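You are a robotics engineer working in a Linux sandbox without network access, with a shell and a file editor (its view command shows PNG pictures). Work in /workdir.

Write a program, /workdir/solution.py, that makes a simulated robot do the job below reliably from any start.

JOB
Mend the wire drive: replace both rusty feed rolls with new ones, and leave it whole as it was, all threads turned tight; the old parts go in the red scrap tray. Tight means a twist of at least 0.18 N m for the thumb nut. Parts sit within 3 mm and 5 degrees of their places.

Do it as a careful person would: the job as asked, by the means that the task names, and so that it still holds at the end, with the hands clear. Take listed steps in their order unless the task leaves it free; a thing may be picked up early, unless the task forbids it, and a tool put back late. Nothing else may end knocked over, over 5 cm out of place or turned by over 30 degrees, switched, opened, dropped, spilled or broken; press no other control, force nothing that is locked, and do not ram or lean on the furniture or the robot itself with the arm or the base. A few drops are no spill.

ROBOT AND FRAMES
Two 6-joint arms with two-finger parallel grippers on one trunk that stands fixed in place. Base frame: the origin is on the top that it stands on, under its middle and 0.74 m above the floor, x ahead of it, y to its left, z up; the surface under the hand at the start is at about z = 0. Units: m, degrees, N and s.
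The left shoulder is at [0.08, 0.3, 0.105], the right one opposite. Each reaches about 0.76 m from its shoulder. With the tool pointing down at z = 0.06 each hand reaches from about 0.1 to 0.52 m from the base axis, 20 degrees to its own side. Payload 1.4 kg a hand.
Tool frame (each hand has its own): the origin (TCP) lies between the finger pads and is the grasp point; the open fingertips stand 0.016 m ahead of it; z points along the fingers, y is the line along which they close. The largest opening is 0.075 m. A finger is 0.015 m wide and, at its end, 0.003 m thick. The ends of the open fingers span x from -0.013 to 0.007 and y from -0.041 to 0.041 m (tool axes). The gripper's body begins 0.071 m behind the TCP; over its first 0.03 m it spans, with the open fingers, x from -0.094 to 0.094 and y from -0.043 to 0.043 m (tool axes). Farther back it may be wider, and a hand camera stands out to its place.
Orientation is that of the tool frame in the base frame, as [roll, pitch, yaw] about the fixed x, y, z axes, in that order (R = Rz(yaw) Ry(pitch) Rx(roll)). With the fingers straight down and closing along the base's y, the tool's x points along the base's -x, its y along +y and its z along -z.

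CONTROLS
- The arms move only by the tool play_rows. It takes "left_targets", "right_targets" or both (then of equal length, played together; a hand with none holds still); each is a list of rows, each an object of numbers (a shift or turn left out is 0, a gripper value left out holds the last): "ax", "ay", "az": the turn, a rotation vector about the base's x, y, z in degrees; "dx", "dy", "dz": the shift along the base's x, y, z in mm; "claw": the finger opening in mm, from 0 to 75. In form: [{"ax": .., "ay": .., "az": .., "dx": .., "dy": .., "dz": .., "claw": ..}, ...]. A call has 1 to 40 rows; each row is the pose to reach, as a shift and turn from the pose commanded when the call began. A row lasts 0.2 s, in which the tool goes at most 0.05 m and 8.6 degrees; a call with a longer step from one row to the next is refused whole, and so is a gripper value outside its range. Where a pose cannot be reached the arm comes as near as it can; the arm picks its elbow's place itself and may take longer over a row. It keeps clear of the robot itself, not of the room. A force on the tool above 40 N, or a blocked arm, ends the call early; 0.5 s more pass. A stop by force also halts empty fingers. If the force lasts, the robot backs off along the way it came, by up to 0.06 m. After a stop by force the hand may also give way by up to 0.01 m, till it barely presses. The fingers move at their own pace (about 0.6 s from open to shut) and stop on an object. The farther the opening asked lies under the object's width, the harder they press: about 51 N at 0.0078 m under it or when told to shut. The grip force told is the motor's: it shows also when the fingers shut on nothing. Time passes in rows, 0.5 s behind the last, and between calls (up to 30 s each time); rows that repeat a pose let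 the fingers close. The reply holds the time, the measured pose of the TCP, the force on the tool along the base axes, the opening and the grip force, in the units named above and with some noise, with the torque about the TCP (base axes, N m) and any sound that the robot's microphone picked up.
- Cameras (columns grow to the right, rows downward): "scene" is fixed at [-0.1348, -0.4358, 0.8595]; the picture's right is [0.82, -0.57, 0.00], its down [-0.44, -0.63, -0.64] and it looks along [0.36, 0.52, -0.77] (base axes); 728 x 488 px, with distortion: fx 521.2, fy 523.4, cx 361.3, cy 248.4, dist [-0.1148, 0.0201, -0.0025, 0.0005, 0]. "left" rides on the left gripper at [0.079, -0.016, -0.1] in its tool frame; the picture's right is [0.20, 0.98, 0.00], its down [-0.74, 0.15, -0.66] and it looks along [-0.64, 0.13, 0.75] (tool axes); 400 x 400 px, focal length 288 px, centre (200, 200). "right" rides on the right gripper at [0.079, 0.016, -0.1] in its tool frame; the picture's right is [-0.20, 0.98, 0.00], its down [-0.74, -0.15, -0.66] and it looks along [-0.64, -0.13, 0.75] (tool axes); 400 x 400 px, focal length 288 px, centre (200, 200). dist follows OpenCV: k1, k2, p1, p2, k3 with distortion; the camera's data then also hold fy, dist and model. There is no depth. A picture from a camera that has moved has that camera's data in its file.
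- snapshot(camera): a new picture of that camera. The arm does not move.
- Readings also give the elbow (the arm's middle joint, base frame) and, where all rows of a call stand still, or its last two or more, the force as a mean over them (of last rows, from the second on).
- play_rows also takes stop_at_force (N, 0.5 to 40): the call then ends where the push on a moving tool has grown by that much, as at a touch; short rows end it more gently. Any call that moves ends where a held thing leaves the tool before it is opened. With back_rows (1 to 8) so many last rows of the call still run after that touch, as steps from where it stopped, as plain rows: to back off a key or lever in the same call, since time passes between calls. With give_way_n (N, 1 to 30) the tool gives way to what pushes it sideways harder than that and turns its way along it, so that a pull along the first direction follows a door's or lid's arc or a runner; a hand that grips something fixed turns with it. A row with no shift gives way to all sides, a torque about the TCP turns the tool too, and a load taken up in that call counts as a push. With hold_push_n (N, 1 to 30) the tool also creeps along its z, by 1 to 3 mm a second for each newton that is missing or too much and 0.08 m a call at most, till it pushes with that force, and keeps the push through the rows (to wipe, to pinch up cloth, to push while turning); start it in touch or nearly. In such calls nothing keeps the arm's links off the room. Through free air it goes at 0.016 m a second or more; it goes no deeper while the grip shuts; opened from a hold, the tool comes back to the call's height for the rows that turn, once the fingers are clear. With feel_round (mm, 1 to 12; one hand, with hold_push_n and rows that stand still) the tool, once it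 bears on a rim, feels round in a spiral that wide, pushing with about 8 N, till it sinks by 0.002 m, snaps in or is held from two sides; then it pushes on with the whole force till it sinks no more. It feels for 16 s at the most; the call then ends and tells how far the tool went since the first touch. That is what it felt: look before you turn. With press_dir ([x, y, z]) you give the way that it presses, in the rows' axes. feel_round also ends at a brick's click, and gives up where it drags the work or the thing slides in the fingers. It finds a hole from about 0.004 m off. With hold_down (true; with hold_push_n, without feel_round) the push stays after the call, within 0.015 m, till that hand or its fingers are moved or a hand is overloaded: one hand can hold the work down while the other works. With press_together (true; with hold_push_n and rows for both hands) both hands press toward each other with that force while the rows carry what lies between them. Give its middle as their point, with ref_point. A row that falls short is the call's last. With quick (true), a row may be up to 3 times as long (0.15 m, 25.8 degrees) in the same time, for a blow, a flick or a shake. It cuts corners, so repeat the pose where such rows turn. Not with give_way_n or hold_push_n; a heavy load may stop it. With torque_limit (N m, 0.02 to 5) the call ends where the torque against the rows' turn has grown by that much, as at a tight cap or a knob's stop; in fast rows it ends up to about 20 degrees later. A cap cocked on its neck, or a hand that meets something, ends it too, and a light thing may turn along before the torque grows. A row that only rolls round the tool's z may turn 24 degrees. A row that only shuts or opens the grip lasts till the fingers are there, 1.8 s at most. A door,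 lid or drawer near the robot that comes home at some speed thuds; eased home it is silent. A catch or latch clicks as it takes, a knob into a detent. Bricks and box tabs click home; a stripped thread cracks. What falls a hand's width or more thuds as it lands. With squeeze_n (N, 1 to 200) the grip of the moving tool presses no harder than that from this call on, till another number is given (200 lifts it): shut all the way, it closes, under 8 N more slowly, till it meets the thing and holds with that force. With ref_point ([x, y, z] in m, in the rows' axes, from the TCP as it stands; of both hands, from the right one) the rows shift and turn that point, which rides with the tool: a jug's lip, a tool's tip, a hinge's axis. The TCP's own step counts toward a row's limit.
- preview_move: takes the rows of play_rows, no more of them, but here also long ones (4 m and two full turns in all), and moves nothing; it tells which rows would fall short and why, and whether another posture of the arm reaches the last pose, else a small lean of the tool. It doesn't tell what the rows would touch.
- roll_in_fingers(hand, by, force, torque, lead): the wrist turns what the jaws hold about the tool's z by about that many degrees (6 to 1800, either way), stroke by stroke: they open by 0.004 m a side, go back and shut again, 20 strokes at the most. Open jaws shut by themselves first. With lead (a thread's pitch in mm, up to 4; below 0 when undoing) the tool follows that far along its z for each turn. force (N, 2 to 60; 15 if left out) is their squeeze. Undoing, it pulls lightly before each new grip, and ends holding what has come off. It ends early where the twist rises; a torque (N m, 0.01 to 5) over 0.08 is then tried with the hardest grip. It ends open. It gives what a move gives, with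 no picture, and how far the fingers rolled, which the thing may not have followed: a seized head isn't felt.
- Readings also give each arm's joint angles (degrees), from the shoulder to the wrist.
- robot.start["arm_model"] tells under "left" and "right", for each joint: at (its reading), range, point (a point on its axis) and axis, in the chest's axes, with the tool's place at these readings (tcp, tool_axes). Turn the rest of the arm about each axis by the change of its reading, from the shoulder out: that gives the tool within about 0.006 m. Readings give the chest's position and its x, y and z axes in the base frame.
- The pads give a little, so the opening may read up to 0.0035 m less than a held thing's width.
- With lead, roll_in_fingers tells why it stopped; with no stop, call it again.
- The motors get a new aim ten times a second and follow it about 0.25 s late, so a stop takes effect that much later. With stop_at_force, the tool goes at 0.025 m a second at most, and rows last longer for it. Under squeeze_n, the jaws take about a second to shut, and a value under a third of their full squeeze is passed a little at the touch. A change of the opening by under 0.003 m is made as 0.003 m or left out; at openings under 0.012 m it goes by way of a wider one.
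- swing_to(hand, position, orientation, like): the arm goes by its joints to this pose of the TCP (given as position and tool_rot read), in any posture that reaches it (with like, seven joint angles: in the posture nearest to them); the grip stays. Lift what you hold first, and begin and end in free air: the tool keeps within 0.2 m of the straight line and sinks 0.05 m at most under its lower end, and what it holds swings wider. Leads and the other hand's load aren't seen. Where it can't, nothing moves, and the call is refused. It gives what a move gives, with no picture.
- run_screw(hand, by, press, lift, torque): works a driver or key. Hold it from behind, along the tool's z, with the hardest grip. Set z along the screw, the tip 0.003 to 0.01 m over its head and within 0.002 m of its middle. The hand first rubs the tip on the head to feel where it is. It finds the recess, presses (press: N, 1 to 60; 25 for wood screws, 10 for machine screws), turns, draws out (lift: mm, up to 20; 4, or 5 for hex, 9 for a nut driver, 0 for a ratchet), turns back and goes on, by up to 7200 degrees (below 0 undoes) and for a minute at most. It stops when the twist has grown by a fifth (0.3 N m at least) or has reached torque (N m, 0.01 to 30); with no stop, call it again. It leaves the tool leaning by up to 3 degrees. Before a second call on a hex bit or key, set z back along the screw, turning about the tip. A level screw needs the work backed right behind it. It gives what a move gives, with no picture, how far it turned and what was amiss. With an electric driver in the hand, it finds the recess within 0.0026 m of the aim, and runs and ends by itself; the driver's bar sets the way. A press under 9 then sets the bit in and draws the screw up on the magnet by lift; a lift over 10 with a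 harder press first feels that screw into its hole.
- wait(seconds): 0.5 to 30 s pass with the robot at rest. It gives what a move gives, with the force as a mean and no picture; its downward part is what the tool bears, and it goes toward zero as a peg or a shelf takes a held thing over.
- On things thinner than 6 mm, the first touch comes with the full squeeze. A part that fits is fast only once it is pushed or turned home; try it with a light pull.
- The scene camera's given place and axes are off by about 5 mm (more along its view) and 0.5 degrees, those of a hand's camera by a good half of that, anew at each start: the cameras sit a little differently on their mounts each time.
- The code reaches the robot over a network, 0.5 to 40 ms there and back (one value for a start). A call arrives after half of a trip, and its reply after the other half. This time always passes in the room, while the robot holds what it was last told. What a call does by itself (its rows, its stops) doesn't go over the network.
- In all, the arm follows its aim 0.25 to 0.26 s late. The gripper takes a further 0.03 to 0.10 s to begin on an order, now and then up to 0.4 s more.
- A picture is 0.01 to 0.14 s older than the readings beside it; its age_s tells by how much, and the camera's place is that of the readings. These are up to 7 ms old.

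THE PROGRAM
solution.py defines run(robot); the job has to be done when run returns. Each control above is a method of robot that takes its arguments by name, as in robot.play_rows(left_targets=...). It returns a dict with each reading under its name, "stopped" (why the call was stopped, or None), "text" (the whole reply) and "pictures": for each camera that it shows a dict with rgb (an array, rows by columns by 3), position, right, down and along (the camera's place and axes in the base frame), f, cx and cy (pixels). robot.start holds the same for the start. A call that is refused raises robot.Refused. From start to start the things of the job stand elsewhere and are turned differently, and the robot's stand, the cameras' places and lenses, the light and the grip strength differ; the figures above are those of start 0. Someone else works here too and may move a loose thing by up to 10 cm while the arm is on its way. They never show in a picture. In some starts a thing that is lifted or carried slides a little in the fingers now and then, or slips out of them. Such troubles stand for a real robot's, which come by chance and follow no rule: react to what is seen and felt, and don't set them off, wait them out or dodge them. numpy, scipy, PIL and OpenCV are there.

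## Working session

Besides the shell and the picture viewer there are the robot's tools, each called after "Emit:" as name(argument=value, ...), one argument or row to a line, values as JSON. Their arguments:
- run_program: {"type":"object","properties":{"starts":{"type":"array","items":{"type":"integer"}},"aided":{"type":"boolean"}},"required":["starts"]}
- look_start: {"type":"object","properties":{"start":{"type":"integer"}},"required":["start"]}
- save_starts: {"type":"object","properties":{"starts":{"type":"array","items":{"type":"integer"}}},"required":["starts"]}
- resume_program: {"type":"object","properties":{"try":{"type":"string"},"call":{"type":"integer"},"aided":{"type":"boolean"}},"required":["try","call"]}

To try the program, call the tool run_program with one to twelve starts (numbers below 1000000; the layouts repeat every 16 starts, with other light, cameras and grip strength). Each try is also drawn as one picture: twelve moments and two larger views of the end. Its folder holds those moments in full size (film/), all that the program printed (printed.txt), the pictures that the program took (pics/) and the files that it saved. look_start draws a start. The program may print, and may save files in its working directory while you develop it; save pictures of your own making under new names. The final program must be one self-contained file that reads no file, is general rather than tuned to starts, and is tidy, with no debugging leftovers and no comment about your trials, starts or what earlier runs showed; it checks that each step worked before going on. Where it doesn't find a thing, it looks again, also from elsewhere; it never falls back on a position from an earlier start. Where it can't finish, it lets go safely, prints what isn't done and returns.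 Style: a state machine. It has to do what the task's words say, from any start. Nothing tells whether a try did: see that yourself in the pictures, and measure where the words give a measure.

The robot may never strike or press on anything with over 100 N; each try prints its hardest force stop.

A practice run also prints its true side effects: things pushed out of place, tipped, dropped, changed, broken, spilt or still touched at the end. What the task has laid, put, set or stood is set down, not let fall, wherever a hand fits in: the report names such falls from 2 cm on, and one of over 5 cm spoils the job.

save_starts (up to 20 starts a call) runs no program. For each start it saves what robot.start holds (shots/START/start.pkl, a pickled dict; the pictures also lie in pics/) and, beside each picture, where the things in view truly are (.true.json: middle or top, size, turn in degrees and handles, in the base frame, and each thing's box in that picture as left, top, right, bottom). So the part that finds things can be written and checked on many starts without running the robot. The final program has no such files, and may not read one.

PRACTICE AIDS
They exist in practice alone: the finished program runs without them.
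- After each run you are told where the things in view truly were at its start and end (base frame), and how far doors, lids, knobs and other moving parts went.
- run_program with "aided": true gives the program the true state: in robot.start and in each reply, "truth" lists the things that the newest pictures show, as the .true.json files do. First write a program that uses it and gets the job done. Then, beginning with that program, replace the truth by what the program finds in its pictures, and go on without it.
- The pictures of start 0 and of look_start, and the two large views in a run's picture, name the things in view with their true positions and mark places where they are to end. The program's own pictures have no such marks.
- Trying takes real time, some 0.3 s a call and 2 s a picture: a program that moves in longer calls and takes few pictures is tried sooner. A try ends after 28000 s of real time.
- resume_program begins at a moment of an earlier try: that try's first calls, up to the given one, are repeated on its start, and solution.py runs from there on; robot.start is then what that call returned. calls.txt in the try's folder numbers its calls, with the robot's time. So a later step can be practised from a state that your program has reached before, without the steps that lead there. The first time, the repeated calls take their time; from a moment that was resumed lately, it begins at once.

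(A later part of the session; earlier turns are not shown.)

```bash
cd /workdir; cat src/20_vision.py; cat dev/sum.sh dev/ctx.sh dev/pic.py dev/ed.py dev/off.py dev/dry.py dev/t16.py
```

```text
# ---------------------------------------------------------------------------
# Pictures, and fitting solids to them
# ---------------------------------------------------------------------------

class Picture:
    """A camera picture.  Its colours are reckoned against the grey of the bench."""

    def __init__(self, data):
        self.rgb = np.asarray(data["rgb"], np.float32)
        self.size = self.rgb.shape[1::-1]
        self.focal = np.array([data["f"], data.get("fy", data["f"])], float)
        self.centre = np.array([data["cx"], data["cy"]], float) - 0.5
        self.dist = np.asarray(data.get("dist", np.zeros(5)), float)
        self.given = pose(data["position"], np.c_[data["right"], data["down"], data["along"]])
        self.free = np.ones(self.rgb.shape[:2], bool)
        self.balance()

    def balance(self):
        logs = np.log(cv2.GaussianBlur(self.rgb, (0, 0), 0.8) + 8)
        tint = np.dstack([logs[..., 0] - logs[..., 1], logs[..., :2].mean(2) - logs[..., 2]])
        bright = logs.mean(2)
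        greyish = self.free & (np.abs(tint).max(2) < 0.3) & (bright > np.log(60))
        if greyish.sum() < 500:
            grey = np.full(3, np.log(125.0))
        else:
            grey = np.median(logs[greyish], axis=0)
        self.look = self.channels(logs - grey)
        self.shade = self.channels(cv2.GaussianBlur(self.rgb, (0, 0), 0.6) / np.exp(grey))
        self.odds_cache = {}

    @staticmethod
    def channels(c):
        return np.stack([c.mean(-1), c[..., 0] - c[..., 1], c[..., :2].mean(-1) - c[..., 2]],
                        -1).astype(np.float32)

    def project(self, points):
        """Pixels of points that are given in the camera's frame."""
        xy = points[..., :2] / np.maximum(points[..., 2:], 1e-3)
        if self.dist.any():
            k1, k2, p1, p2, k3 = self.dist
            x, y = xy[..., 0], xy[..., 1]
            r2 = np.minimum(x * x + y * y, 2.0)
            k = 1 + r2 * (k1 + r2 * (k2 + r2 * k3))
            xy = np.stack([x * k + 2 * p1 * x * y + p2 * (r2 + 2 * x * x),
                           y * k + p1 * (r2 + 2 * y * y) + 2 * p2 * x * y], -1)
        return xy * self.focal + self.centre

    def rays(self, pixels):
        xy = (np.asarray(pixels, float).reshape(-1, 2) - self.centre) / self.focal
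        if self.dist.any():
            xy = cv2.undistortPoints(xy[:, None], np.eye(3), self.dist)[:, 0]
        return np.c_[xy, np.ones(len(xy))]

    def read(self, image, pixels, outside=0.0):
        at = np.asarray(pixels, np.float32).reshape(-1, np.shape(pixels)[-2], 2)
        values = cv2.remap(image, at, None, cv2.INTER_LINEAR, borderValue=(outside,) * 4)
        return values.reshape(np.shape(pixels)[:-1] + image.shape[2:])

    def shows(self, pixels):
        return self.read(self.free.astype(np.float32), pixels) > 0.99

    def share(self, material):
        """For each pixel, how surely it has that material's colour (0 to 1)."""
        bright, red, yellow = np.moveaxis(self.look, -1, 0)
        chroma = np.hypot(red, yellow)

        def over(value, limit, soft):
            return 0.5 + 0.5 * np.tanh((value - limit) / soft)

        if material in TINTS:
            least, stray = TINTS[material]
            off_hue = np.abs(wrap(np.degrees(np.arctan2(yellow, red)) - heading(LOOKS[material, 1:])))
            return over(chroma, least, least / 4) * over(-off_hue, -stray, stray / 3)
        if material == BLACK:
            return over(-bright, 0.55, 0.2) * over(-chroma, -0.22, 0.08)
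        return over(bright, -0.55, 0.2) * over(-chroma, -0.25, 0.08)

    def odds(self, material, blur):
        """A blurred map of how much each pixel speaks for the material."""
        material = GREY if material == STEEL else material
        if (material, blur) not in self.odds_cache:
            share = self.share(material)
            usual = np.clip(share[self.free].mean(), 0.1, 0.7)
            odds = np.where(self.free, share - usual, 0).astype(np.float32)
            self.odds_cache[material, blur] = cv2.GaussianBlur(odds, (0, 0), blur)
        return self.odds_cache[material, blur]


def twist_map(T):
    """Carries a small motion from a frame into the frame in which that frame has pose T."""
    A = np.zeros((6, 6))
    A[:3, :3] = A[3:, 3:] = T[:3, :3]
    A[:3, 3:] = np.cross(T[:3, 3], T[:3, :3].T).T
    return A


def spread(shift_mm, turn_degrees, at=None):
    """The covariance of a pose, from its deviations along and about the axes of the frame at."""
    sigma = np.r_[np.ones(3) * shift_mm * MM, np.ones(3) * np.radians(turn_degrees)]
    A = np.eye(6) if at is None else twist_map(at)
    return A @ np.diag(sigma ** 2) @ A.T


def colour_probes(picture, solids, T, hiding):
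    """For each material: points of the model that should show it (weight > 0) or not (< 0)."""
    own = placed(solids, T)
    corners = np.vstack([s.outline(np.zeros(3), 0.01)[0] for s in own])
    pixels = picture.project(corners[corners[:, 2] > 0.02])
    if not len(pixels):
        return []
    margin = 0.15 * np.ptp(np.clip(pixels, 0, picture.size), axis=0).max() + 2
    low = np.maximum(pixels.min(0) - margin, -60)
    high = np.minimum(pixels.max(0) + margin, np.array(picture.size) + 60)
    if (high - low < 4).any():
        return []
    step = np.sqrt(np.prod(high - low) / 5000)
    grid = np.stack(np.meshgrid(*(np.arange(a, b, step) for a, b in zip(low, high))), -1)
    rays = picture.rays(grid)
    depth, index, _ = cast(own + list(hiding), np.zeros(3), rays)
    inside = (index >= 0) & (index < len(own))
    if not inside.any():
        return []
    distance, nearest = ndimage.distance_transform_edt(~inside.reshape(grid.shape[:2]), return_indices=True)
    depth = depth.reshape(grid.shape[:2])[tuple(nearest)].ravel()
    around = np.flatnonzero((index < 0) & (distance.ravel() * step < margin))
    random = np.random.default_rng(0)
    probes = []
    for material in {s.material for s in solids if s.weight > 0}:
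        on = np.flatnonzero(np.isin(index, [i for i, s in enumerate(solids) if s.material == material]))
        if len(on) < 4:
            continue
        groups = [(on, 1.0)] + ([(around, -0.7)] if material != STEEL and len(around) else [])
        for group, sign in groups:
            group = random.permutation(group)[:150]
            probes.append((material, apply(inv(T), rays[group] * depth[group, None]), sign * np.sqrt(len(on))))
    return probes


def search_pose(picture, solids, T, cov, hiding, seed):
    """A coarse pose in the camera's frame: the one near T whose surfaces meet the right colours."""
    random = np.random.default_rng(seed)
    root = np.linalg.cholesky(cov)
    mean, scatter = np.zeros(6), 1.2 * np.eye(6)
    for blurs in ((6, 5, 4), (3, 2, 1.5, 1.5)):
        probes = colour_probes(picture, solids, T @ small(root @ mean), hiding)
        for blur in blurs if probes else ():
            draws = mean + random.standard_normal((700, 6)) @ scatter.T
            motions = draws @ root.T
            axes, origins = T[:3, :3] @ turn(motions[:, 3:]), apply(T, motions[:, :3])
            score = np.zeros(len(draws))
            for material, points, weight in probes:
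                pixels = picture.project(points @ axes.transpose(0, 2, 1) + origins[:, None])
                score += weight * picture.read(picture.odds(material, blur), pixels).mean(1)
            score = score / sum(abs(p[2]) for p in probes) - 0.001 * (draws ** 2).sum(1)
            best = draws[np.argsort(-score)[:35]]
            mean = best.mean(0)
            scatter = np.linalg.cholesky(1.5 * np.cov(best.T) + 0.1 * scatter @ scatter.T)
    return T @ small(root @ mean)


class Edges:
    """Model points on visible edges, each with the places across it where the picture has one."""

    def __init__(self, picture, points, normals, change, weight, reach):
        self.points, self.normals, self.weight = points, normals, weight
        self.alike = ~change.any(1)
        self.pixels = picture.project(points)
        self.offsets = np.arange(-reach - 1.0, reach + 1.01, 0.5)
        line = self.pixels[:, None] + self.offsets[:, None] * normals[:, None]
        sideways = normals[:, None, ::-1] * [1, -1]
        profile = sum(picture.read(picture.shade, line + k * sideways) for k in (-1, 0, 1)) / 3
        slope = profile[:, 4:] - profile[:, :-4]
        known = np.abs(change).sum(1) > 0
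        strength = np.where(known[:, None], np.einsum("nsc,nc->ns", slope, unit(change)),
                            np.abs(slope[..., 0]))
        shown = picture.shows(line)
        strength = np.where(shown[:, 4:] & shown[:, :-4], strength, np.nan)
        before, at, after = strength[:, :-2], strength[:, 1:-1], strength[:, 2:]
        peak = (at > before) & (at >= after) & (at > 0.04)
        between = np.where(peak, 0.5 * (before - after) / np.where(peak, before - 2 * at + after, 1), 0)
        self.found = self.offsets[3:-3] + 0.5 * between
        usual = np.where(known, np.clip(0.25 * np.linalg.norm(change, axis=1), 0.08, 0.2), 0.1)
        self.vote = np.where(peak, at ** 2 / (at ** 2 + usual[:, None] ** 2), 0)
        self.vote *= np.where(peak, at / np.where(peak, at, 1e-6).max(1, keepdims=True), 0) ** 0.5

    def match(self, picture, points, sigma):
        """How far the found edges lie from the points (pixels), and how surely they are theirs."""
        moved = ((picture.project(points) - self.pixels) * self.normals).sum(1)
        miss = self.found - moved[:, None]
        vote = self.vote * np.exp(-0.5 * (miss / sigma) ** 2)
        total = vote.sum(1)
        return (vote * miss).sum(1) / np.maximum(total, 1e-9), total / (total + 0.15)

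    def slopes(self, picture, points):
        """How each point moves across its edge with a small motion in the camera's frame."""
        n = self.normals * picture.focal / points[:, 2:]
        along = np.c_[n, -(n * points[:, :2]).sum(1) / points[:, 2]]
        return np.c_[along, np.cross(points, along)]


def shade_of(look):
    bright, red, yellow = np.moveaxis(look, -1, 0)
    green = bright - (red - yellow + red / 2) / 3
    logs = np.stack([green + red, green, green + red / 2 - yellow], -1)
    return Picture.channels(np.exp(logs)) * [0.7, 1, 1]


def find_edges(picture, solids, hiding, reach):
    """The visible edges of solids that are given in the camera's frame."""
    scene = list(solids) + list(hiding)
    parts = []
    for i, solid in enumerate(solids):
        if solid.weight > 0:
            step = 4.0 * max(solid.frame[2, 3], 0.08) / picture.focal[0]
            points, tangents, edge = solid.outline(np.zeros(3), step)
            parts.append((points, tangents, np.full(len(points), i), edge))
    points, tangents, owner, edge = (np.concatenate(p) for p in zip(*parts))
    pixels = picture.project(points)
    along = picture.project(points + 1e-4 * tangents) - pixels
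    lengthwise = np.linalg.norm(along, axis=1) * points[:, 2] / (1e-4 * picture.focal[0])
    normals = unit(along)[:, ::-1] * [1, -1]
    keep = np.flatnonzero((points[:, 2] > 0.03) & picture.shows(pixels) & (lengthwise > 0.2))
    points, owner, pixels, normals = points[keep], owner[keep], pixels[keep], normals[keep]
    if len(points) < 8:
        return None
    materials = np.array([s.material for s in scene] + [GREY])
    weights = np.array([s.weight for s in scene] + [1.0])
    sides = [cast(scene, np.zeros(3), picture.rays(pixels + k * normals)) for k in (-1.3, 1.3)]
    (_, first, first_face), (_, second, second_face) = sides
    in_view = cast(scene, np.zeros(3), points / points[:, 2:])[0] > points[:, 2] - 0.6 * MM
    visible = (in_view & ((first == owner) | (second == owner))
               & ((first != second) | (first_face != second_face)))
    change = shade_of(LOOKS[materials[second]]) - shade_of(LOOKS[materials[first]])
    change[np.linalg.norm(change, axis=1) < 0.15] = 0
    change[np.isin(materials[first], list(TINTS)) & np.isin(materials[second], list(TINTS))] *= [0, 0.5, 0.5]
    alike = ~change.any(1)
    weight = weights[owner] * np.where(alike, 0.4, 1.0)
    use = visible & ~(alike & (materials[owner] == BLACK))
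    if use.sum() < 8:
        return None
    edges = Edges(picture, points[use], normals[use], change[use], weight[use], reach)
    edges.owner = owner[use]
    return edges


class Fit:
    """A pose in the camera's frame, with what the picture tells of it (info) and how well it agrees."""

    def __init__(self, T, info=None, agreement=0.0, count=0):
        self.T, self.agreement, self.count = T, agreement, count
        self.info = np.zeros((6, 6)) if info is None else info


def settle(picture, edges, T, guess, cov, sigmas):
    """Moves T till the model's edges lie on the picture's; cov is that of the guess, in its frame."""
    prior = np.linalg.inv(cov)
    own = apply(inv(T), edges.points)
    for sigma in sigmas:
        points = apply(T, own)
        miss, sure = edges.match(picture, points, sigma)
        J = edges.slopes(picture, points) @ twist_map(T)
        weighted = J * (sure * edges.weight)[:, None] / (1.0 + 0.5 * sigma) ** 2
        info = weighted.T @ J
        step = np.linalg.solve(info + prior, weighted.T @ miss - prior @ unsmall(inv(guess) @ T))
        T = T @ small(step)
    sure = edges.match(picture, apply(T, own), 1.0)[1]
    told = edges.weight * ~edges.alike
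    return Fit(T, info, float(sure @ told / max(told.sum(), 1e-9)), float(sure @ told))


def fit_pose(picture, solids, guess, cov, hiding=(), searches=1):
    """Fits the solids to the picture.  guess is their pose in the camera's frame."""
    fits = []
    for attempt in range(searches + 1):
        fit = Fit(search_pose(picture, solids, guess, cov, hiding, attempt) if attempt else guess)
        for reach, sigmas in ((10, (5, 4, 3, 2.5)), (6, (2.5, 2, 1.5, 1.2)), (4, (1.2, 1, 0.8, 0.8))):
            edges = find_edges(picture, placed(solids, fit.T), hiding, reach)
            if edges is None:
                fit = Fit(fit.T)
                break
            fit = settle(picture, edges, fit.T, guess, cov, sigmas)
        fits.append(fit)
        if attempt and max(f.agreement for f in fits) > 0.72:
            break
    return max(fits, key=lambda f: f.agreement * np.sqrt(f.count))


def patches(picture, camera, kind, height):
    """Patches of the kind's colour and about its size, as poses on a level plane, the largest first."""
    shown = (picture.share(kind.colour) > 0.5) & picture.free
    labels, count = ndimage.label(ndimage.binary_dilation(shown, iterations=2))
    longest = np.ptp(kind.hull[:, :2], axis=0).max()
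    found = []
    for label, window in enumerate(ndimage.find_objects(labels), 1):
        rows, columns = np.nonzero((labels[window] == label) & shown[window])
        if len(rows) < 10:
            continue
        rays = picture.rays(np.c_[columns + window[1].start, rows + window[0].start]) @ camera[:3, :3].T
        if (unit(rays)[:, 2] > -0.15).any():
            continue
        depth = (height - camera[2, 3]) / rays[:, 2]
        points = camera[:3, 3] + rays * depth[:, None]
        area = np.sum((depth / picture.focal[0]) ** 2 / -rays[:, 2])
        middle, sides, angle = cv2.minAreaRect(points[:, :2].astype(np.float32))
        if 0.45 * longest < max(sides) < 1.25 * longest + 0.02 and area > 0.05 * longest ** 2 and on_bench(middle):
            found.append((area, pose([*middle, height - kind.top], turn_z(angle + 90 * (sides[0] > sides[1])))))
    return [T for _, T in sorted(found, key=lambda f: -f[0])]


#!/bin/bash
# sum.sh NNN : key lines of each run
for d in /workdir/runs/$1_start*; do echo "== ${d##*/}"; grep -h "TROUBLE\|twists\|nut truth\|snapped\|TXT\| left \[" $d/notes.txt | grep -v "heard: pop\|heard: snap\|torque grew" | sed 's/nut truth //; s/  */ /g' | cut -c1-${2:-130} | tr '\n' ';' | cut -c1-${3:-1500}; echo; done
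#!/bin/bash
# ctx.sh RUN from to [m] : notes (and moves) between two call numbers
d=/workdir/runs/$1; (awk -v a=$2 -v b=$3 '{k=substr($1,2)+0} k>=a && k<=b' $d/notes.txt | grep -v "${5:-zzzz}"; [ "$4" = m ] && awk -v a=$2 -v b=$3 '{k=substr($1,2)+0} k>=a && k<=b' $d/moves.txt | sed 's/ rows to / /; s/ M \[.*//') | sort -s -t'#' -k2,2n | sed 's/  */ /g; s/\[ /[/g' | cut -c1-170
"""pic.py RUN cols size n[:tag] ...  -> dev/m.png ; pictures by call number, with the model's outline if a tag is given"""
exec(open('/workdir/dev/lib.py').read())
import json
def files(run):
    d=glob.glob(f'/workdir/runs/{run}*')[0] if not os.path.isdir(f'/workdir/runs/{run}') else f'/workdir/runs/{run}'
    ns=[int(l.split()[0]) for l in open(d+'/calls.txt') if 'snapshot' in l]
    fs=[f for f in sorted(glob.glob(d+'/pics/*.png'),key=lambda f:int(os.path.basename(f).split('_')[0])) if not os.path.basename(f).startswith('000')]
    return d,dict(zip(ns[-len(fs):],fs))
def load(f):
    j=json.load(open(f[:-4]+'.json')); j['rgb']=cv2.imread(f)[...,::-1]
    for k in ('f','cx','cy'):
        if k not in j: print(j.keys())
    return Picture(j)
KIND={k.name:k for k in (GUARD,OLD_ROLL,NEW_ROLL,NUT,TRAY,BOARD)}
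if __name__=='__main__':
    d,fs=files(sys.argv[1]); cols,size=int(sys.argv[2]),int(sys.argv[3]); kept=pickle.load(open(d+'/kept.pkl','rb')); ims=[]
    for a in sys.argv[4:]:
        n,_,tag=a.partition(':'); n=int(n); tag,_,zoom=tag.partition(':'); pic=load(fs[n]); s=2 if not zoom else 4
        im=(255*(bgr(pic,s)/255.)**0.7).astype(np.uint8)
        for k in [k for k in kept if k['n']==n and tag and k['tag'].replace(' ','_').startswith(tag)]:
            mask_gripper(pic,k['mount'],k['width'])
            solids=DRIVE if k['tag']=='drive' else KIND[k['held'] if k['tag']=='grip' else k['tag']].solids
            im=overlay(pic,solids,k['T'],s=s)
        if zoom: im=im[400:1200,400:1200].copy()
        f=size/max(im.shape[:2]); im=cv2.resize(im,None,fx=f,fy=f,interpolation=cv2.INTER_AREA); t=np.zeros((size,size,3),np.uint8); t[:im.shape[0],:im.shape[1]]=im[:size,:size]
        cv2.putText(t,a,(4,16),0,0.55,(0,255,0),2); ims.append(t)
    while len(ims)%cols: ims.append(np.zeros_like(ims[0]))
    cv2.imwrite('/workdir/dev/m.png',np.vstack([np.hstack(ims[i:i+cols]) for i in range(0,len(ims),cols)]))
def sub(p,a,b,n=1):
    p='/workdir/'+p; s=open(p).read(); assert a in s,(p,a); open(p,'w').write(s.replace(a,b) if n==0 else s.replace(a,b,n))
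def between(p,a,b,new):
    p='/workdir/'+p; s=open(p).read(); i=s.index(a); j=s.index(b,i+1) if b else len(s); open(p,'w').write(s[:i]+new+s[j:])
import pickle,sys,glob,time,os
for f in sorted(glob.glob('/workdir/src/[0-9]*.py'))+['/workdir/dev/dbg.py']: exec(compile(open(f).read(),f,'exec'))
class Fake:
    n=0; truth=[]
SPY[0]=Fake()
def note(*a): print(*a)
def ck(path): return Upk(open('/workdir/runs/'+path,'rb')).load()[2]
"""Dry run of the planning over the layouts with a perfect robot and perfect sight."""
exec(open('/workdir/dev/off.py').read())
import json
def things(l):
    out={}
    for s in range(l,56,16):
      for f in glob.glob(f'/workdir/shots/{s}/pics/*.true.json'):
        for t in [t for t in json.load(open(f))['things'] if 'centre' in t]: out[(t['name'],tuple(np.round(t['centre'],2)))]=t
    return list(out.values())
class Rb: start=pickle.load(open('/workdir/shots/0/start.pkl','rb'))
OUT=[]
def note(*a):
    if a[0] in ('park','grip for','stroke','TROUBLE'): OUT.append(' '.join(('%.1f'%x if isinstance(x,float) else str(x)) for x in a))
def checkpoint(job): pass
ROWS=[0]
def play(self,postures,claw=None,**k):
    self.wanted=self.joints=np.asarray(postures)[-1]-self.offsets; self.aim=self.reading=self.drawn.forward(self.joints[None])[0][0]; ROWS[0]+=len(postures)+2.5
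    if claw is not None: self.width=claw
Arm.play=play
def look(self,arm):
    arm.sees_drive=True
    for t in self.things: t.in_view=True
Cell.look=look
def close_on(self,arm,thing): arm.width=thing.kind.width
Hands.close_on=close_on
def lower(self,arm,depth,*a,**k):
    T=self.cell.pose_of(arm.held); z=min([s[2,3] for s in arm.held.kind.seats]) if T[2,3]>0.07 else 0.004*(gap(T[:3,3],self.cell.all(TRAY)[0].T[:3,3])<0.05)
    arm.shift((z-T[2,3])*UP); return True
Hands.lower=lower
Hands.comes_off=lambda self,arm: arm.held is None
def tighten(self,nut): nut.fast=True; nut.rise=0
Fitter.tighten=tighten
def put_on(self,arm,seat):
    self.line_up(arm,seat); t=arm.held; self.lower(arm,0); self.let_go(arm,seat); t.fast=True
Fitter.put_on=put_on
Arm.holds=lambda self,kind: True
Rb.Refused=KeyError
def world(l,rng=None):
    T=things(l); job=Job(Rb); cell=job.cell
    g=lambda n:[t for t in T if t['name']==n]
    cell.calibration.drive=pose(flat(g('roll guard')[0]['centre']))
    for k,n in ((TRAY,'red scrap tray'),(BOARD,'peg board')): t=g(n)[0]; cell.all(k)[0].T=pose(flat(t['centre']),turn_z(t['yaw']+90))
    B=cell.all(BOARD)[0].T
    for th,t in zip(cell.all(NEW_ROLL),g('new feed roll')):
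        R=np.eye(3)
        if t['tilt']>5:
            p=apply(inv(B),t['centre']); d=np.array([np.sign(p[0]),0,0]) if abs(p[0])-0.035>abs(p[1])-0.075 else np.array([0,np.sign(p[1]),0]); R=turn(np.cross(UP,B[:3,:3]@d)*np.radians(t['tilt']))
        th.T=pose(np.array(t['centre'])-R@[0,0,0.006],R)
    for a in cell.arms:
        if rng: a.calibrate(np.radians(rng.normal(size=6)*[1,2,2,3,2.5,2.5]),rng.normal(size=3)*[0.012,0.008,0.004])
        a.play([a.solve([job.hands.rest_pose(a)],a.chain.home)[0][0]])
    job.state=job.next_step(); return job
exec(open('/workdir/dev/dry.py').read())
for l in map(int,sys.argv[1:]):
    job=world(l); OUT.clear(); t=time.time()
    try: job.run()
    except Trouble as e: OUT.append(str(e)); 
    print(l,job.cell.drive[:2,3]*1e3,'%.0fs'%(time.time()-t),job.state.name,' | '.join(OUT).replace('grip for ','').replace('rusty roll','old').replace('thumb ','').replace("'",""))
```

```bash
cd /workdir; for d in runs/024_*; do echo $d; grep -h "nut truth\|twists" $d/notes.txt | cut -c1-170; done
```

```text
runs/024_start32
#462 nut truth [(0.11, 50.0)] yaw 33
#468 twists [ 0  1 18 25 25 36 43] friction 0.09
#469 nut truth [(0.11, 42.0)] yaw 20
#590 nut truth [(0.11, 50.0)] yaw 32
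#600 twists [ 0  5 20 19 21 22 18 32 33 44 39] friction 0.11
#601 nut truth [(0.11, 41.0)] yaw 7
runs/024_start33
#596 nut truth [(0.11, -67.0)] yaw 93
#603 twists [ 0 10 10 16 36 31 36 38] friction 0.09
#604 nut truth [(0.11, -81.0)] yaw 76
#732 nut truth [(0.11, 38.0)] yaw 23
#736 twists [ 0  1 18 46 37] friction 0.07
#737 nut truth [(0.11, 32.0)] yaw 16
runs/024_start34
#506 nut truth [(0.11, 49.0)] yaw 34
#513 twists [ 0  6 18 23 26 34 43 53] friction 0.09
#514 nut truth [(0.11, 37.0)] yaw 19
#612 nut truth [(0.11, 37.0)] yaw 31
#618 twists [ 0  6 29 23 31 47 38] friction 0.09
#619 nut truth [(0.11, 26.0)] yaw 18
runs/024_start35
#464 nut truth [(0.11, 43.0)] yaw 38
#474 twists [ 0 -4  5 17 30 31 39 24 33 43 44] friction 0.11
#475 nut truth [(0.11, 31.0)] yaw 13
#578 nut truth [(0.11, 41.0)] yaw 31
#588 twists [ 0 14 21 22 40 28 29 32 29 36 36] friction 0.11
#589 nut truth [(0.11, 33.0)] yaw 7
runs/024_start36
#489 nut truth [(0.11, 48.0)] yaw 28
#494 twists [ 0  0 24 24 45 38] friction 0.08
#495 nut truth [(0.11, 42.0)] yaw 17
#584 nut truth [(0.11, 1.0)] yaw 38
#590 twists [ 0  4 21 27 32 43 42] friction 0.08
#591 nut truth [(0.11, -9.0)] yaw 26
runs/024_start38
#582 nut truth [(0.11, 51.0)] yaw 36
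#590 twists [ 0  4 23 24 32 31 35 49 54] friction 0.09
#591 nut truth [(0.11, 39.0)] yaw 17
#696 nut truth [(0.11, 65.0)] yaw 32
#702 twists [ 0  7 22 30 32 43 48] friction 0.09
#703 nut truth [(0.11, 55.0)] yaw 20
runs/024_start40
#526 nut truth [(0.11, 47.0)] yaw 35
#533 twists [ 0 10 27 29 37 35 50 55] friction 0.11
#534 nut truth [(0.11, 35.0)] yaw 20
#646 nut truth [(0.11, 39.0)] yaw 11
#657 twists [ 0 -2 10 24 20 26 14 20 38 26 36 39] friction 0.13
#658 nut truth [(0.11, 29.0)] yaw -17
runs/024_start41
#636 nut truth [(0.11, -60.0)] yaw 94
#647 twists [ 0  4  3 13 17 19 35 20 55 35 66 66] friction 0.14
#648 nut truth [(0.11, -81.0)] yaw 67
#763 nut truth [(0.11, 70.0)] yaw 31
#767 twists [ 0 10 34 37 39] friction 0.11
#768 nut truth [(0.11, 65.0)] yaw 24
runs/024_start42
runs/024_start44
#466 nut truth [(0.11, 59.0)] yaw 33
#471 twists [ 0  3 27 31 38 45] friction 0.10
#472 nut truth [(0.11, 50.0)] yaw 24
#575 nut truth [(0.11, 42.0)] yaw 34
#582 twists [ 0  0 13 21 30 31 44 44] friction 0.10
#583 nut truth [(0.11, 29.0)] yaw 19
runs/024_start45
#467 nut truth [(0.11, 63.0)] yaw 29
#470 twists [ 0 20 49 57] friction 0.11
#471 nut truth [(0.11, 59.0)] yaw 24
#571 nut truth [(0.11, 23.0)] yaw 19
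#581 twists [ 0  5 22 18 23 14 21 26 33 41 45] friction 0.11
#582 nut truth [(0.11, 8.0)] yaw -6
runs/024_start46
#470 nut truth [(0.11, 41.0)] yaw 37
#476 twists [ 0 13 26 27 24 49 40] friction 0.11
#477 nut truth [(0.11, 32.0)] yaw 24
#570 nut truth [(0.11, 38.0)] yaw 31
#575 twists [ 0  5 41 35 54 57] friction 0.08
#576 nut truth [(0.11, 29.0)] yaw 22
```

```bash
cd /workdir; grep -n "TROUBLE\|STATE" runs/024_start38/notes.txt | cut -c1-150 | head -40
```

```text
1:#0 STATE PREPARE t=0 cpu=0
2:#0 STATE FIND_DRIVE t=0 cpu=0
16:#20 STATE FIND_PARTS t=49 cpu=8
54:#56 STATE GUARD_OFF t=187 cpu=26
72:#82 STATE NUT_OFF t=221 cpu=31
102:#178 STATE NUT_OFF t=355 cpu=37
136:#271 STATE SCRAP_ROLL t=489 cpu=43
159:#295 STATE SCRAP_ROLL t=522 cpu=48
185:#321 STATE ROLL_ON t=554 cpu=54
218:#372 TROUBLE ROLL_ON the right hand does not get to its place
219:#372 STATE RECOVER t=610 cpu=62
225:#376 STATE PUT_ASIDE t=613 cpu=63
235:#390 STATE ROLL_ON t=629 cpu=66
263:#431 STATE ROLL_ON t=668 cpu=70
308:#486 STATE NUT_ON t=719 cpu=79
332:#530 STATE TIGHTEN t=768 cpu=83
351:#594 STATE NUT_ON t=872 cpu=85
391:#643 STATE TIGHTEN t=932 cpu=92
409:#706 STATE GUARD_ON t=1035 cpu=94
446:#776 STATE INSPECT t=1101 cpu=98
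```

```bash
cd /workdir; grep -n "TROUBLE\|STATE" runs/024_start36/notes.txt | cut -c1-150 | head -50
```

```text
1:#0 STATE PREPARE t=0 cpu=0
2:#0 STATE FIND_DRIVE t=0 cpu=0
17:#20 STATE FIND_PARTS t=56 cpu=8
26:#28 STATE GUARD_OFF t=81 cpu=12
45:#55 STATE NUT_OFF t=117 cpu=16
74:#142 STATE NUT_OFF t=252 cpu=20
104:#236 STATE SCRAP_ROLL t=394 cpu=25
128:#264 STATE SCRAP_ROLL t=428 cpu=31
153:#290 STATE ROLL_ON t=463 cpu=36
200:#343 STATE ROLL_ON t=519 cpu=45
203:#344 TROUBLE ROLL_ON stopped in row 17 (left hand): the force on the tool passed its limit at 40 N (the readings are from after the stop); the com
204:#344 STATE RECOVER t=524 cpu=46
207:#348 STATE ROLL_ON t=527 cpu=46
243:#398 STATE NUT_ON t=594 cpu=53
271:#438 STATE TIGHTEN t=643 cpu=58
289:#498 STATE NUT_ON t=744 cpu=60
309:#533 STATE TIGHTEN t=785 cpu=63
326:#594 STATE GUARD_ON t=886 cpu=64
372:#673 TROUBLE GUARD_ON the guard does not click home
373:#673 STATE RECOVER t=959 cpu=71
377:#678 STATE PUT_ASIDE t=963 cpu=72
386:#690 STATE GUARD_ON t=979 cpu=74
390:#698 TROUBLE GUARD_ON the guard is not where it was
391:#698 STATE RECOVER t=985 cpu=74
392:#702 STATE FIND_PARTS t=988 cpu=74
406:#714 STATE GUARD_ON t=1024 cpu=78
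410:#716 TROUBLE GUARD_ON the guard is not where it was
411:#716 STATE RECOVER t=1030 cpu=78
413:#720 STATE FIND_PARTS t=1033 cpu=79
453:#745 STATE FIND_PARTS t=1098 cpu=87
463:#751 STATE GUARD_ON t=1113 cpu=89
467:#753 TROUBLE GUARD_ON the guard is not where it was
468:#753 STATE RECOVER t=1118 cpu=90
470:#757 STATE FIND_PARTS t=1122 cpu=90
501:#778 STATE GUARD_ON t=1181 cpu=98
505:#780 TROUBLE GUARD_ON the guard is not where it was
506:#780 STATE RECOVER t=1188 cpu=99
508:#784 STATE FIND_PARTS t=1191 cpu=99
525:#796 STATE GUARD_ON t=1228 cpu=104
528:#798 TROUBLE GUARD_ON the guard can't be made out
529:#798 STATE RECOVER t=1235 cpu=104
531:#802 STATE GUARD_ON t=1238 cpu=105
534:#804 TROUBLE GUARD_ON the guard can't be made out
535:#804 STATE RECOVER t=1240 cpu=105
537:#808 STATE GUARD_ON t=1244 cpu=105
540:#810 TROUBLE GUARD_ON the guard can't be made out
541:#810 STATE GIVE_UP t=1246 cpu=106
```

```bash
cd /workdir; dev/ctx.sh 024_start38 345 376 m "locate"
```

```text
#345 r 1 [0.3 -0. 0.1 0.2 0. -0.1] | p [301.2 -67.9 175.7] j [42.8 18.7 70.2 84. 87.1 -2.8] w 38.4 F [-2.0, -1.8, -2.8]
#346 r 1 [0. 0. 0. -0. 0. -0.] | p [301.2 -67.9 175.7] j [42.8 18.7 70.2 84. 87.1 -2.8] w 38.4 F [-1.5, -1.3, -2.4]
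#347 r 1 [0. 0. 0. 0. 0. 0.] | p [301.2 -67.9 175.7] j [42.8 18.7 70.2 84. 87.1 -2.8] w 38.4 F [-1.3, -1.4, -1.2]
#348 r 1 [0. 0. 0. 0. 0. 0.] | p [301.2 -67.9 175.8] j [42.8 18.7 70.2 84. 87.1 -2.8] w 38.4 F [-1.6, -2.6, -2.2]
#349 r 1 [0. 0. 0. -0. 0. 0.] | p [301.2 -67.9 175.8] j [42.8 18.7 70.2 84. 87.1 -2.8] w 38.4 F [-2.3, -1.9, -2.9]
#350 r 1 [0. 0. 0. 0. 0. 0.] | p [301.2 -67.9 175.8] j [42.8 18.7 70.2 84. 87.1 -2.8] w 38.4 F [-1.6, -1.0, -2.4]
#351 grip 0.81 147 [0.1 0. -0.1 0. 0.1 -0. ]
#351 drive 0.74 264 jump [0. 0. -0.2 0.1 -0. -0. ]
#351 hover error [-2.9 4.5 -53. ] 4.561182576703808
#352 r 1 [0. 0. -0.3 0.1 0.1 -0. ] | p [301.3 -67.9 175.8] j [42.8 18.7 70.2 84. 87.1 -2.8] w 38.4 F [-1.1, -1.0, -2.2]
#353 r 1 [0. 0. 0. -0. 0. 0.] | p [301.3 -67.9 175.8] j [42.8 18.7 70.2 84. 87.1 -2.8] w 38.4 F [-2.0, -2.3, -2.5]
#354 r 1 [0. 0. 0. 0. 0. 0.] | p [301.3 -67.9 175.8] j [42.8 18.7 70.2 84. 87.1 -2.8] w 38.4 F [-2.3, -1.4, -2.4]
#355 r 1 [0. 0. 0. 0. 0. 0.] | p [301.3 -67.8 175.8] j [42.8 18.7 70.2 84. 87.1 -2.8] w 38.4 F [-2.2, -1.7, -2.0]
#356 r 1 [0. 0. 0. 0. 0. 0.] | p [301.3 -67.8 175.8] j [42.8 18.7 70.2 84. 87.1 -2.8] w 38.4 F [-1.1, -2.1, -1.2]
#357 r 1 [0. 0. 0. 0. 0. 0.] | p [301.3 -67.8 175.8] j [42.8 18.7 70.2 84. 87.1 -2.8] w 38.4 F [-1.6, -1.6, -1.4]
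#358 grip 0.81 147 [-0. -0. 0. -0. -0. -0.]
#358 drive 0.74 266 jump [0.1 0.1 -0.1 0. -0. -0. ]
#358 hover error [-2.9 4.4 -53.1] 4.595198141460799
#359 r 1 [0.1 -0. -0. -0. 0. -0. ] | p [301.3 -67.8 175.8] j [42.8 18.7 70.2 84. 87.1 -2.8] w 38.4 F [-0.8, -0.8, -2.1]
#360 r 1 [0. 0. 0. -0. 0. -0.] | p [301.3 -67.8 175.8] j [42.8 18.7 70.2 84. 87.1 -2.8] w 38.4 F [-0.8, -2.1, -1.5]
#361 r 1 [0. 0. 0. 0. 0. 0.] | p [301.3 -67.8 175.8] j [42.8 18.7 70.2 84. 87.1 -2.8] w 38.4 F [-1.0, -0.7, -0.8]
#362 r 1 [0. 0. 0. 0. 0. 0.] | p [301.3 -67.8 175.8] j [42.8 18.7 70.2 84. 87.1 -2.8] w 38.4 F [-1.5, -1.1, -1.3]
#363 r 1 [0. 0. 0. 0. 0. 0.] | p [301.3 -67.8 175.8] j [42.8 18.7 70.2 84. 87.1 -2.8] w 38.4 F [-1.2, -1.2, -2.1]
#364 r 1 [0. 0. 0. 0. 0. 0.] | p [301.3 -67.8 175.9] j [42.8 18.7 70.1 84. 87.1 -2.8] w 38.4 F [-0.7, -1.3, -1.8]
#365 grip 0.81 147 [0. 0. -0. 0. 0. -0.]
#365 drive 0.74 264 jump [-0. 0.1 0. 0. -0. -0. ]
#365 hover error [-2.9 4.3 -53.2] 4.594207403057519
#366 r 1 [0. -0.1 -0. 0. 0. -0. ] | p [301.3 -67.8 175.9] j [42.8 18.8 70.1 84. 87.1 -2.8] w 38.4 F [-1.4, -1.5, -1.8]
#367 r 1 [0. 0. 0. 0. 0. -0.] | p [301.3 -67.7 175.9] j [42.8 18.8 70.1 84. 87.1 -2.8] w 38.4 F [-0.7, -1.2, -1.6]
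#368 r 1 [0. 0. 0. -0. 0. 0.] | p [301.3 -67.7 175.9] j [42.8 18.8 70.1 84. 87.1 -2.8] w 38.4 F [-0.9, -1.3, -2.4]
#369 r 1 [0. 0. 0. 0. 0. -0.] | p [301.3 -67.7 175.9] j [42.8 18.8 70.1 84. 87.1 -2.8] w 38.4 F [-1.3, -1.5, -1.9]
#370 r 1 [0. 0. 0. -0. 0. 0.] | p [301.3 -67.7 175.9] j [42.8 18.8 70.1 84. 87.1 -2.8] w 38.4 F [-1.3, -0.9, -1.1]
#371 r 1 [0. 0. 0. 0. 0. -0.] | p [301.3 -67.7 175.9] j [42.8 18.8 70.1 84. 87.1 -2.8] w 38.4 F [-1.3, -0.2, -2.1]
#372 grip 0.81 147 [0. -0. 0. 0. 0. -0.]
#372 drive 0.74 264 jump [0.1 0. 0. 0. 0. -0. ]
#372 hover error [-2.8 4.3 -53.1] 4.674402244072951
#372 TROUBLE ROLL_ON the right hand does not get to its place
#372 STATE RECOVER t=610 cpu=62
#373 TXT ['right hand out of reach, approached as far as the arm can: row 2 (row 2: joint 4 at its end (1 is at the shoulder); short by 0.011 m and 3.0 degrees)']
#373 r 3 [4.2 -3.1 54.2 2.9 -2.5 -19.5] | p [302.9 -68.6 198.7] j [41.8 18.8 64.6 87.7 87.6 5.4] w 38.4 F [3.7, 3.6, 2.8]
#374 r 3 [0. 0. 0. 0. 0. -0. 0.] | p [302.8 -68.4 198.6] j [41.8 18.8 64.6 87.7 87.6 5.4] w 38.4 F [0.2, 0.3, -0.6]
#375 r 1 [0. 0. 2.8 0. -0. 0. ] | p [302.6 -69.1 200.8] j [41.7 18.3 64.7 87.6 87.6 5.4] w 38.4 F [1.3, 2.4, 0.4]
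#376 grip 0.82 148 [-0.1 -0. 0.1 -0. -0.1 0. ]
#376 drive 0.75 260 jump [0.1 1.5 -0.1 -0.3 0. -0.2]
#376 STATE PUT_ASIDE t=613 cpu=63
#376 park new roll [400. -500. 0.] -65.18066884945604 7.229672284706373
```

```bash
cd /workdir; dev/ctx.sh 024_start36 672 716 m "zzz"
```

```text
#672 l 1 [0. -0. -2.5 -0. -0. -0. ] | p [237.7 51.2 143.4] j [58.2 -1.4 101.6 64.8 109.2 57.2] w 49.6 F [-3.3, -3.6, 26.2]
#673 TROUBLE GUARD_ON the guard does not click home
#673 STATE RECOVER t=959 cpu=71
#673 l 1 [0. -0. -2.5 -0. -0. -0. ] | p [237.4 51.6 142.7] j [58.3 -1.6 102.1 64.5 109.4 57.2] w 49.6 F [-3.3, -3.9, 27.7]
#674 l 1 [-1.2 2.2 43.7 -2.5 -3.5 -0.4] | p [237.2 50.7 147.2] j [58.5 -2. 101.5 64.7 109.6 57.1] w 49.6 F [1.8, 0.2, 1.8]
#675 l 3 [0. 0. 0. 0. 0. 0. 0.] | p [238. 50.9 147.4] j [58.4 -2. 101.5 64.7 109.6 57.1] w 49.6 F [-0.7, -0.3, 3.1]
#676 pull from z 144.5 rose 5.1 lag [0.5 -0.3 0.8] 0.0496
#676 l 1 [-0. 0. 9. -0. -0. -0.] | p [237.9 51.3 152.5] j [58.4 -1.9 100.2 66. 109.6 57.2] w 49.6 F [-0.8, 1.1, -3.4]
#677 l 5 [-0.1 0.2 40. -0. -0. -0. ] | p [236.9 53.7 191.8] j [58.3 -0.7 89.8 75.5 109.6 57.2] w 49.6 F [-0.8, 2.1, -2.5]
#678 grip 0.80 230 [0.2 -0.3 -0.8 -2.1 3.4 0.5]
#678 drive 0.72 220 jump [0.1 0.2 -0.4 0. 0. -0. ]
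#678 STATE PUT_ASIDE t=963 cpu=72
#678 park guard [240. 540. 0.] 88.05622732561238 1.743237703710997
#679 l 30 [5. 487.5 -84.8 0.6 1.1 88.6] | p [240.2 538.2 107.8] j [-50.1 -4.4 112.9 52. 104.1 37.2] w 49.3 F [1.1, 2.5, 0.9]
#680 grip 0.82 251 [-0.2 0.2 0.1 0.2 0. 0.1]
#681 l 2 [0.8 -1. -30.5 -0.1 0.1 -0.1] | p [240.5 539.1 80.1] j [-50.1 -3.8 118.8 45. 104.1 37.2] w 49.3 F [3.6, 3.6, 2.8]
#682 l 1 [1.7 0.9 -2.9 -0.1 -0.1 0.1] | p [242.5 539.4 75.5] j [-49.9 -3.1 119.1 44.3 104.1 37.4] w 49.3 F [-1.6, -0.8, -1.1]
#683 lower z 71.1 lag [0.1 -1. -0.6] F [-1.8, -0.2, 0.0]
#683 l 1 [0. 0. -3. 0. -0. -0.] | p [242.7 539.2 72.9] j [-49.8 -3.1 119.8 43.6 104.1 37.5] w 49.3 F [-1.8, -0.2, 0.0]
#684 lower z 68.2 lag [0.2 -0.8 -0.5] F [-0.4, 0.1, 0.4]
#684 l 1 [-0.1 0.8 -3. -0.1 -0.1 0.1] | p [242.8 539.4 70. ] j [-49.9 -2.9 120.3 42.9 104.1 37.5] w 49.3 F [-0.4, 0.1, 0.4]
#685 lower z 66.5 lag [1.1 -0. 0.8] F [-0.7, -1.8, 0.4]
#685 l 1 [-0.1 0.7 -3. -0. -0.1 -0. ] | p [243.7 540.2 68.3] j [-50.1 -2.7 120.4 42.3 103.6 37.5] w 49.3 F [-0.7, -1.8, 0.4]
#686 lower z 66.4 lag [0.6 0.3 3.7] F [6.1, 3.0, 5.2]
#686 set down at [240.9 540.1 1.7]
#686 l 1 [0. 0. -3. 0. -0. -0.] | p [243.2 540.5 68.2] j [-50.2 -2.7 120.5 42.2 103.6 37.4] w 49.3 F [6.1, 3.0, 5.2]
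#687 l 1 [0.6 0.3 3.7 -0.1 -0.3 0.1] | p [243.7 540.2 68.4] j [-50.1 -2.7 120.5 42.3 103.6 37.5] w 49.3 F [0.6, 2.4, 0.3]
#688 l 1 [0. 0. 0. 0. 0. 0. 64.] | p [244.1 540.5 68.2] j [-50.1 -2.6 120.5 42.2 103.6 37.7] w 64.5 F [0.4, -1.2, 0.5]
#689 l 3 [-0. -0. 29.7 0. -0. -0. ] | p [244.4 540.3 94.8] j [-50.1 -3.4 115. 48.7 103.6 37.8] w 64.5 F [1.8, 1.3, -1.1]
#690 locate guard 0.84 367 at [239.3 540.2 32.4] tilt 2 err [-3.7 -0.8 -0.6] t0
#690 STATE GUARD_ON t=979 cpu=74
#690 grip for guard 1.0775538130628024 ('left', 20, 0)
#691 l 4 [-2.1 -1.6 19.4 -1.8 3.2 0.2 75. ] | p [242.5 538.9 116.4] j [-49.6 -1.9 108.1 56.9 104.6 38.2] w 75.0 F [-2.1, -1.7, -1.4]
#692 locate guard 0.85 330 at [239.7 540.1 31.8] tilt 2 err [-3.3 -0.9 -1.2] t0
#693 l 1 [0. 0. 0. 0. 0. 0. 64.] | p [242.3 539. 116.4] j [-49.7 -1.9 108.1 56.9 104.6 38.2] w 63.9 F [-0.8, -0.8, -0.7]
#694 l 2 [0.4 -0.1 -25.6 -0.1 0. -0.4] | p [243.5 540.2 92.6] j [-49.6 -1. 112.7 51.6 104.6 38. ] w 63.9 F [0.2, 1.0, 2.1]
#695 l 1 [-0.6 -1.3 -3.2 -0.2 0.5 -0.2] | p [241.8 538.6 89.7] j [-49.7 -1. 113.4 51.2 104.6 37.8] w 63.9 F [0.6, 1.4, 1.4]
#696 l 1 [0.7 -0. 0. 0. 0.3 0. ] | p [243.2 537.7 88.1] j [-49.2 -0.7 113.3 51.3 105. 37.8] w 63.9 F [-2.4, -1.5, -1.4]
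#697 l 1 [-0.4 0.7 0. 0. -0.1 0.3] | p [242.3 538.5 88.1] j [-49.4 -0.7 113.3 51.2 104.9 37.8] w 63.9 F [-1.3, -0.3, -0.5]
#698 locate guard 0.13 44 at [263.5 505.4 30. ] tilt 1 err [-7.5 33.4 5. ] t58
#698 TROUBLE GUARD_ON the guard is not where it was
#698 STATE RECOVER t=985 cpu=74
#699 l 1 [-0.4 -0.1 -0.5 -0. 0.1 -0.1] | p [242.7 538.5 88.2] j [-49.3 -0.7 113.4 51.2 104.9 37.8] w 63.9 F [1.4, 1.2, 1.0]
#700 l 1 [0. 0. 0. 0. 0. 0. 75.] | p [242.8 538.6 88.2] j [-49.3 -0.7 113.4 51.1 105. 37.8] w 75.0 F [1.0, 0.1, 0.4]
#701 l 5 [-0.1 -0.1 40. 0. -0. -0. ] | p [242.4 538. 124.1] j [-49.3 -1.1 105.5 59.8 105. 37.9] w 75.0 F [0.0, -0.8, -2.1]
#702 STATE FIND_PARTS t=988 cpu=74
#703 l 10 [15. -40.9 97.3 -1.9 -0.6 -43.1] | p [257.5 498.3 222.3] j [-44.7 -3.2 85. 78.2 91.2 1.7] w 75.0 F [-3.2, -1.4, -6.5]
#704 search guard [264.6 452.9 46.5] 2 343
#705 l 16 [17.3 -62.7 -93.9 4.6 41.1 -101.2 75. ] | p [274.5 435.1 131.8] j [-13.3 -0.2 107.2 77.3 104.6 -71.4] w 75.0 F [0.4, 1.0, 1.0]
#706 locate rusty roll 0.71 42 at [315.9 379.9 5.7] tilt 0 err [-2.1 -2.1 -4.3] t0
#706 locate rusty roll 0.74 39 at [315.5 316.3 2.5] tilt 0 err [-2.5 -3.7 -7.5] t0
#706 locate scrap tray 0.67 71 at [317.8 347.2 9. ] tilt 1 err [-2.2 -2.8 -6. ] t0
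#706 locate guard 0.19 47 at [275. 467.4 9.8] tilt 0 err [4. -4.6 -15.2] t58
#706 search guard [276.8 471.1 46.5] 2 328
#707 l 4 [12.5 18.5 -3.4 0.8 0.2 -0.1 75. ] | p [286. 451.7 126. ] j [-15.5 3.3 105.4 75.5 105.8 -73.6] w 75.0 F [-1.9, -0.4, 0.2]
#708 locate rusty roll 0.68 41 at [315.5 381.7 5.8] tilt 0 err [-2.5 -0.3 -4.2] t0
#708 locate rusty roll 0.60 18 at [315.3 318.7 3.1] tilt 0 err [-2.7 -1.3 -6.9] t0
#708 locate scrap tray 0.72 76 at [317.1 348.6 9.5] tilt 1 err [-2.9 -1.4 -5.5] t0
#708 locate guard 0.28 72 at [268.3 470.2 -7.9] tilt 1 err [-2.7 -1.8 -32.9] t58
#708 search guard [424.9 -137.5 46.5] 1 325
#709 l 16 [-28.5 45.3 95.4 -4.6 -41.5 101.1] | p [258.8 499.4 220.5] j [-44.3 -2.6 84.8 78.3 91.8 1.5] w 75.0 F [-2.7, -4.0, -6.4]
#710 r 39 [148.6 380.3 -101.5 40.6 -35.1 -167.3 75. ] | p [409.1 -116. 128.6] j [40.1 19.9 84.3 72.2 104.7 -102. ] w 75.0 F [1.7, 0.9, 1.2]
#711 search guard [220. 560. 46.5] 0 315
#712 r 38 [-148.1 -383.2 96.1 -40.8 35.6 167. ] | p [262.6 -499.7 221.5] j [-44. -2.7 84.8 77.5 90.6 -1.5] w 75.0 F [1.3, 0.6, -0.3]
#713 l 16 [-22.1 46.7 -92. -3. 38.8 -81.6 75. ] | p [236.9 545. 131.4] j [-38. 9.2 97.2 76.9 105. -75.6] w 75.0 F [-5.0, -2.6, -0.8]
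#714 locate guard 0.71 168 at [267.1 467.7 -8.1] tilt 3 err [-3.9 -4.3 -33.1] t58
#714 STATE GUARD_ON t=1024 cpu=78
#714 grip for guard 1.1221519094795473 ('left', 20, 0)
#715 l 25 [31.6 -79.2 -58. 17.8 -43.7 119.4 75. ] | p [271. 469.1 77.3] j [-34.9 -8.5 123.2 48.9 107.4 49.4] w 75.0 F [0.3, 1.4, 3.1]
#716 locate guard 0.17 51 at [266.5 503.7 12.2] tilt 1 err [-4.5 31.7 -12.8] t58
#716 locate guard 0.29 101 at [263. 452.5 30.3] tilt 2 err [-8. -19.5 5.3] t58
#716 TROUBLE GUARD_ON the guard is not where it was
#716 STATE RECOVER t=1030 cpu=78
```

```bash
cd /workdir; dev/ctx.sh 024_start38 330 345 m "locate\|grip 0\|drive 0"; grep -h "TXT" runs/02[34]*/notes.txt | grep -v "heard\|torque grew" | cut -c1-220 | sed 's/^#[0-9]* //' | sed 's/[0-9]\+/N/g' | sort | uniq -c | sort -rn | head -20
```

```text
#330 r 1 [-0.7 -0. -2.7 -0. 0.4 -0. ] | p [463.6 -192. 18.9] j [8.2 34. 85.1 59.3 88. 86.2] w 53.6 F [-6.9, -2.8, -0.9]
#331 r 1 [0.3 -1. 0. -0.1 -0. -0.1] | p [463.8 -192.9 18.6] j [8.1 34.1 85. 59.4 88.1 86.3] w 53.6 F [-3.8, -0.3, 0.4]
#332 r 1 [0. 0. 0. 0. 0. 0. 0.] | p [463.7 -193.3 18.7] j [8. 34.2 84.8 59.7 88.1 86.2] w 38.4 F [0.0, -0.3, 1.1]
#333 r 2 [0. 0. 0. -0. 0. -0.] | p [463.7 -193.3 18.7] j [8. 34.2 84.8 59.7 88.1 86.2] w 38.4 F [0.2, 0.2, 0.6]
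#334 lifted lag [-1.7 -0.7 -8.6] 0.0384
#334 r 8 [0.1 0. 30. 0. -0. -0. ] | p [462.4 -193.9 40.2] j [8. 33.5 80.8 65.1 88.2 86.2] w 38.4 F [-4.9, -0.4, -4.2]
#336 TXT ['right hand out of reach, approached as far as the arm can: row 26 (row 26: joint 4 at its end (1 is at the shoulder); short by 0.008 m and 8.0 degrees)']
#336 r 32 [-165.9 129.1 102.2 0.2 -6.7 143.2] | p [314.3 -81.1 207.9] j [39.6 17.8 63.7 87.9 87. -2.5] w 38.4 F [1.4, -0.7, -0.1]
#338 r 2 [0.1 0.3 -20.5 -0.1 0.2 0.1] | p [313.5 -80.2 186.6] j [39.8 16.1 71. 82.4 87. -2.5] w 38.4 F [3.6, 1.1, 4.4]
#339 r 1 [-11.8 12. -12. -3. 3. 3. ] | p [300.6 -69.2 175.9] j [42.8 18.5 70.5 84. 87.2 -2.7] w 38.4 F [-0.7, -3.0, -2.8]
#340 r 1 [-0.2 0. 0. -0. -0. 0. ] | p [300.3 -68.7 176. ] j [42.8 18.5 70.5 84. 87.1 -2.8] w 38.4 F [-1.9, -2.2, -2.4]
#341 r 1 [0. 0. 0. -0. 0. 0.] | p [300.3 -68.7 176. ] j [42.8 18.5 70.5 84. 87.1 -2.8] w 38.4 F [-1.7, -1.5, -2.4]
#342 r 1 [0. 0. 0. -0. 0. -0.] | p [300.3 -68.7 176. ] j [42.8 18.5 70.5 84. 87.1 -2.8] w 38.4 F [-2.0, -2.2, -2.4]
#343 r 1 [0. 0. 0. 0. 0. -0.] | p [300.3 -68.7 176. ] j [42.8 18.5 70.5 84. 87.1 -2.8] w 38.4 F [-1.2, -1.7, -3.2]
#344 hover error [-2.1 5.2 -53. ] 4.580065398432325
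#345 r 1 [0.3 -0. 0.1 0.2 0. -0.1] | p [301.2 -67.9 175.7] j [42.8 18.7 70.2 84. 87.1 -2.8] w 38.4 F [-2.0, -1.8, -2.8]
      2 TXT ['stopped in row N (left hand): the force on the tool passed its limit at N N (the readings are from after the stop); the commanded pose is now the measured one']
      2 TXT ['right hand out of reach, approached as far as the arm can: row N (row N: joint N at its end (N is at the shoulder); short by N.N m and N.N degrees)']
      1 TXT ['stopped in row N (right hand): the force on the tool passed its limit at N N (the readings are from after the stop); the commanded pose is now the measured one']
      1 TXT ['stopped in row N (left hand): the held thing left the tool; the commanded pose is now the measured one']
      1 TXT ["right hand out of reach, approached as far as the arm can: row N (row N: the arm would meet the robot's body; short by N.N m and N.N degrees)"]
      1 TXT ["left hand out of reach, approached as far as the arm can: row N (row N: the arm would meet the robot's body; short by N.N m and N.N degrees)"]
```

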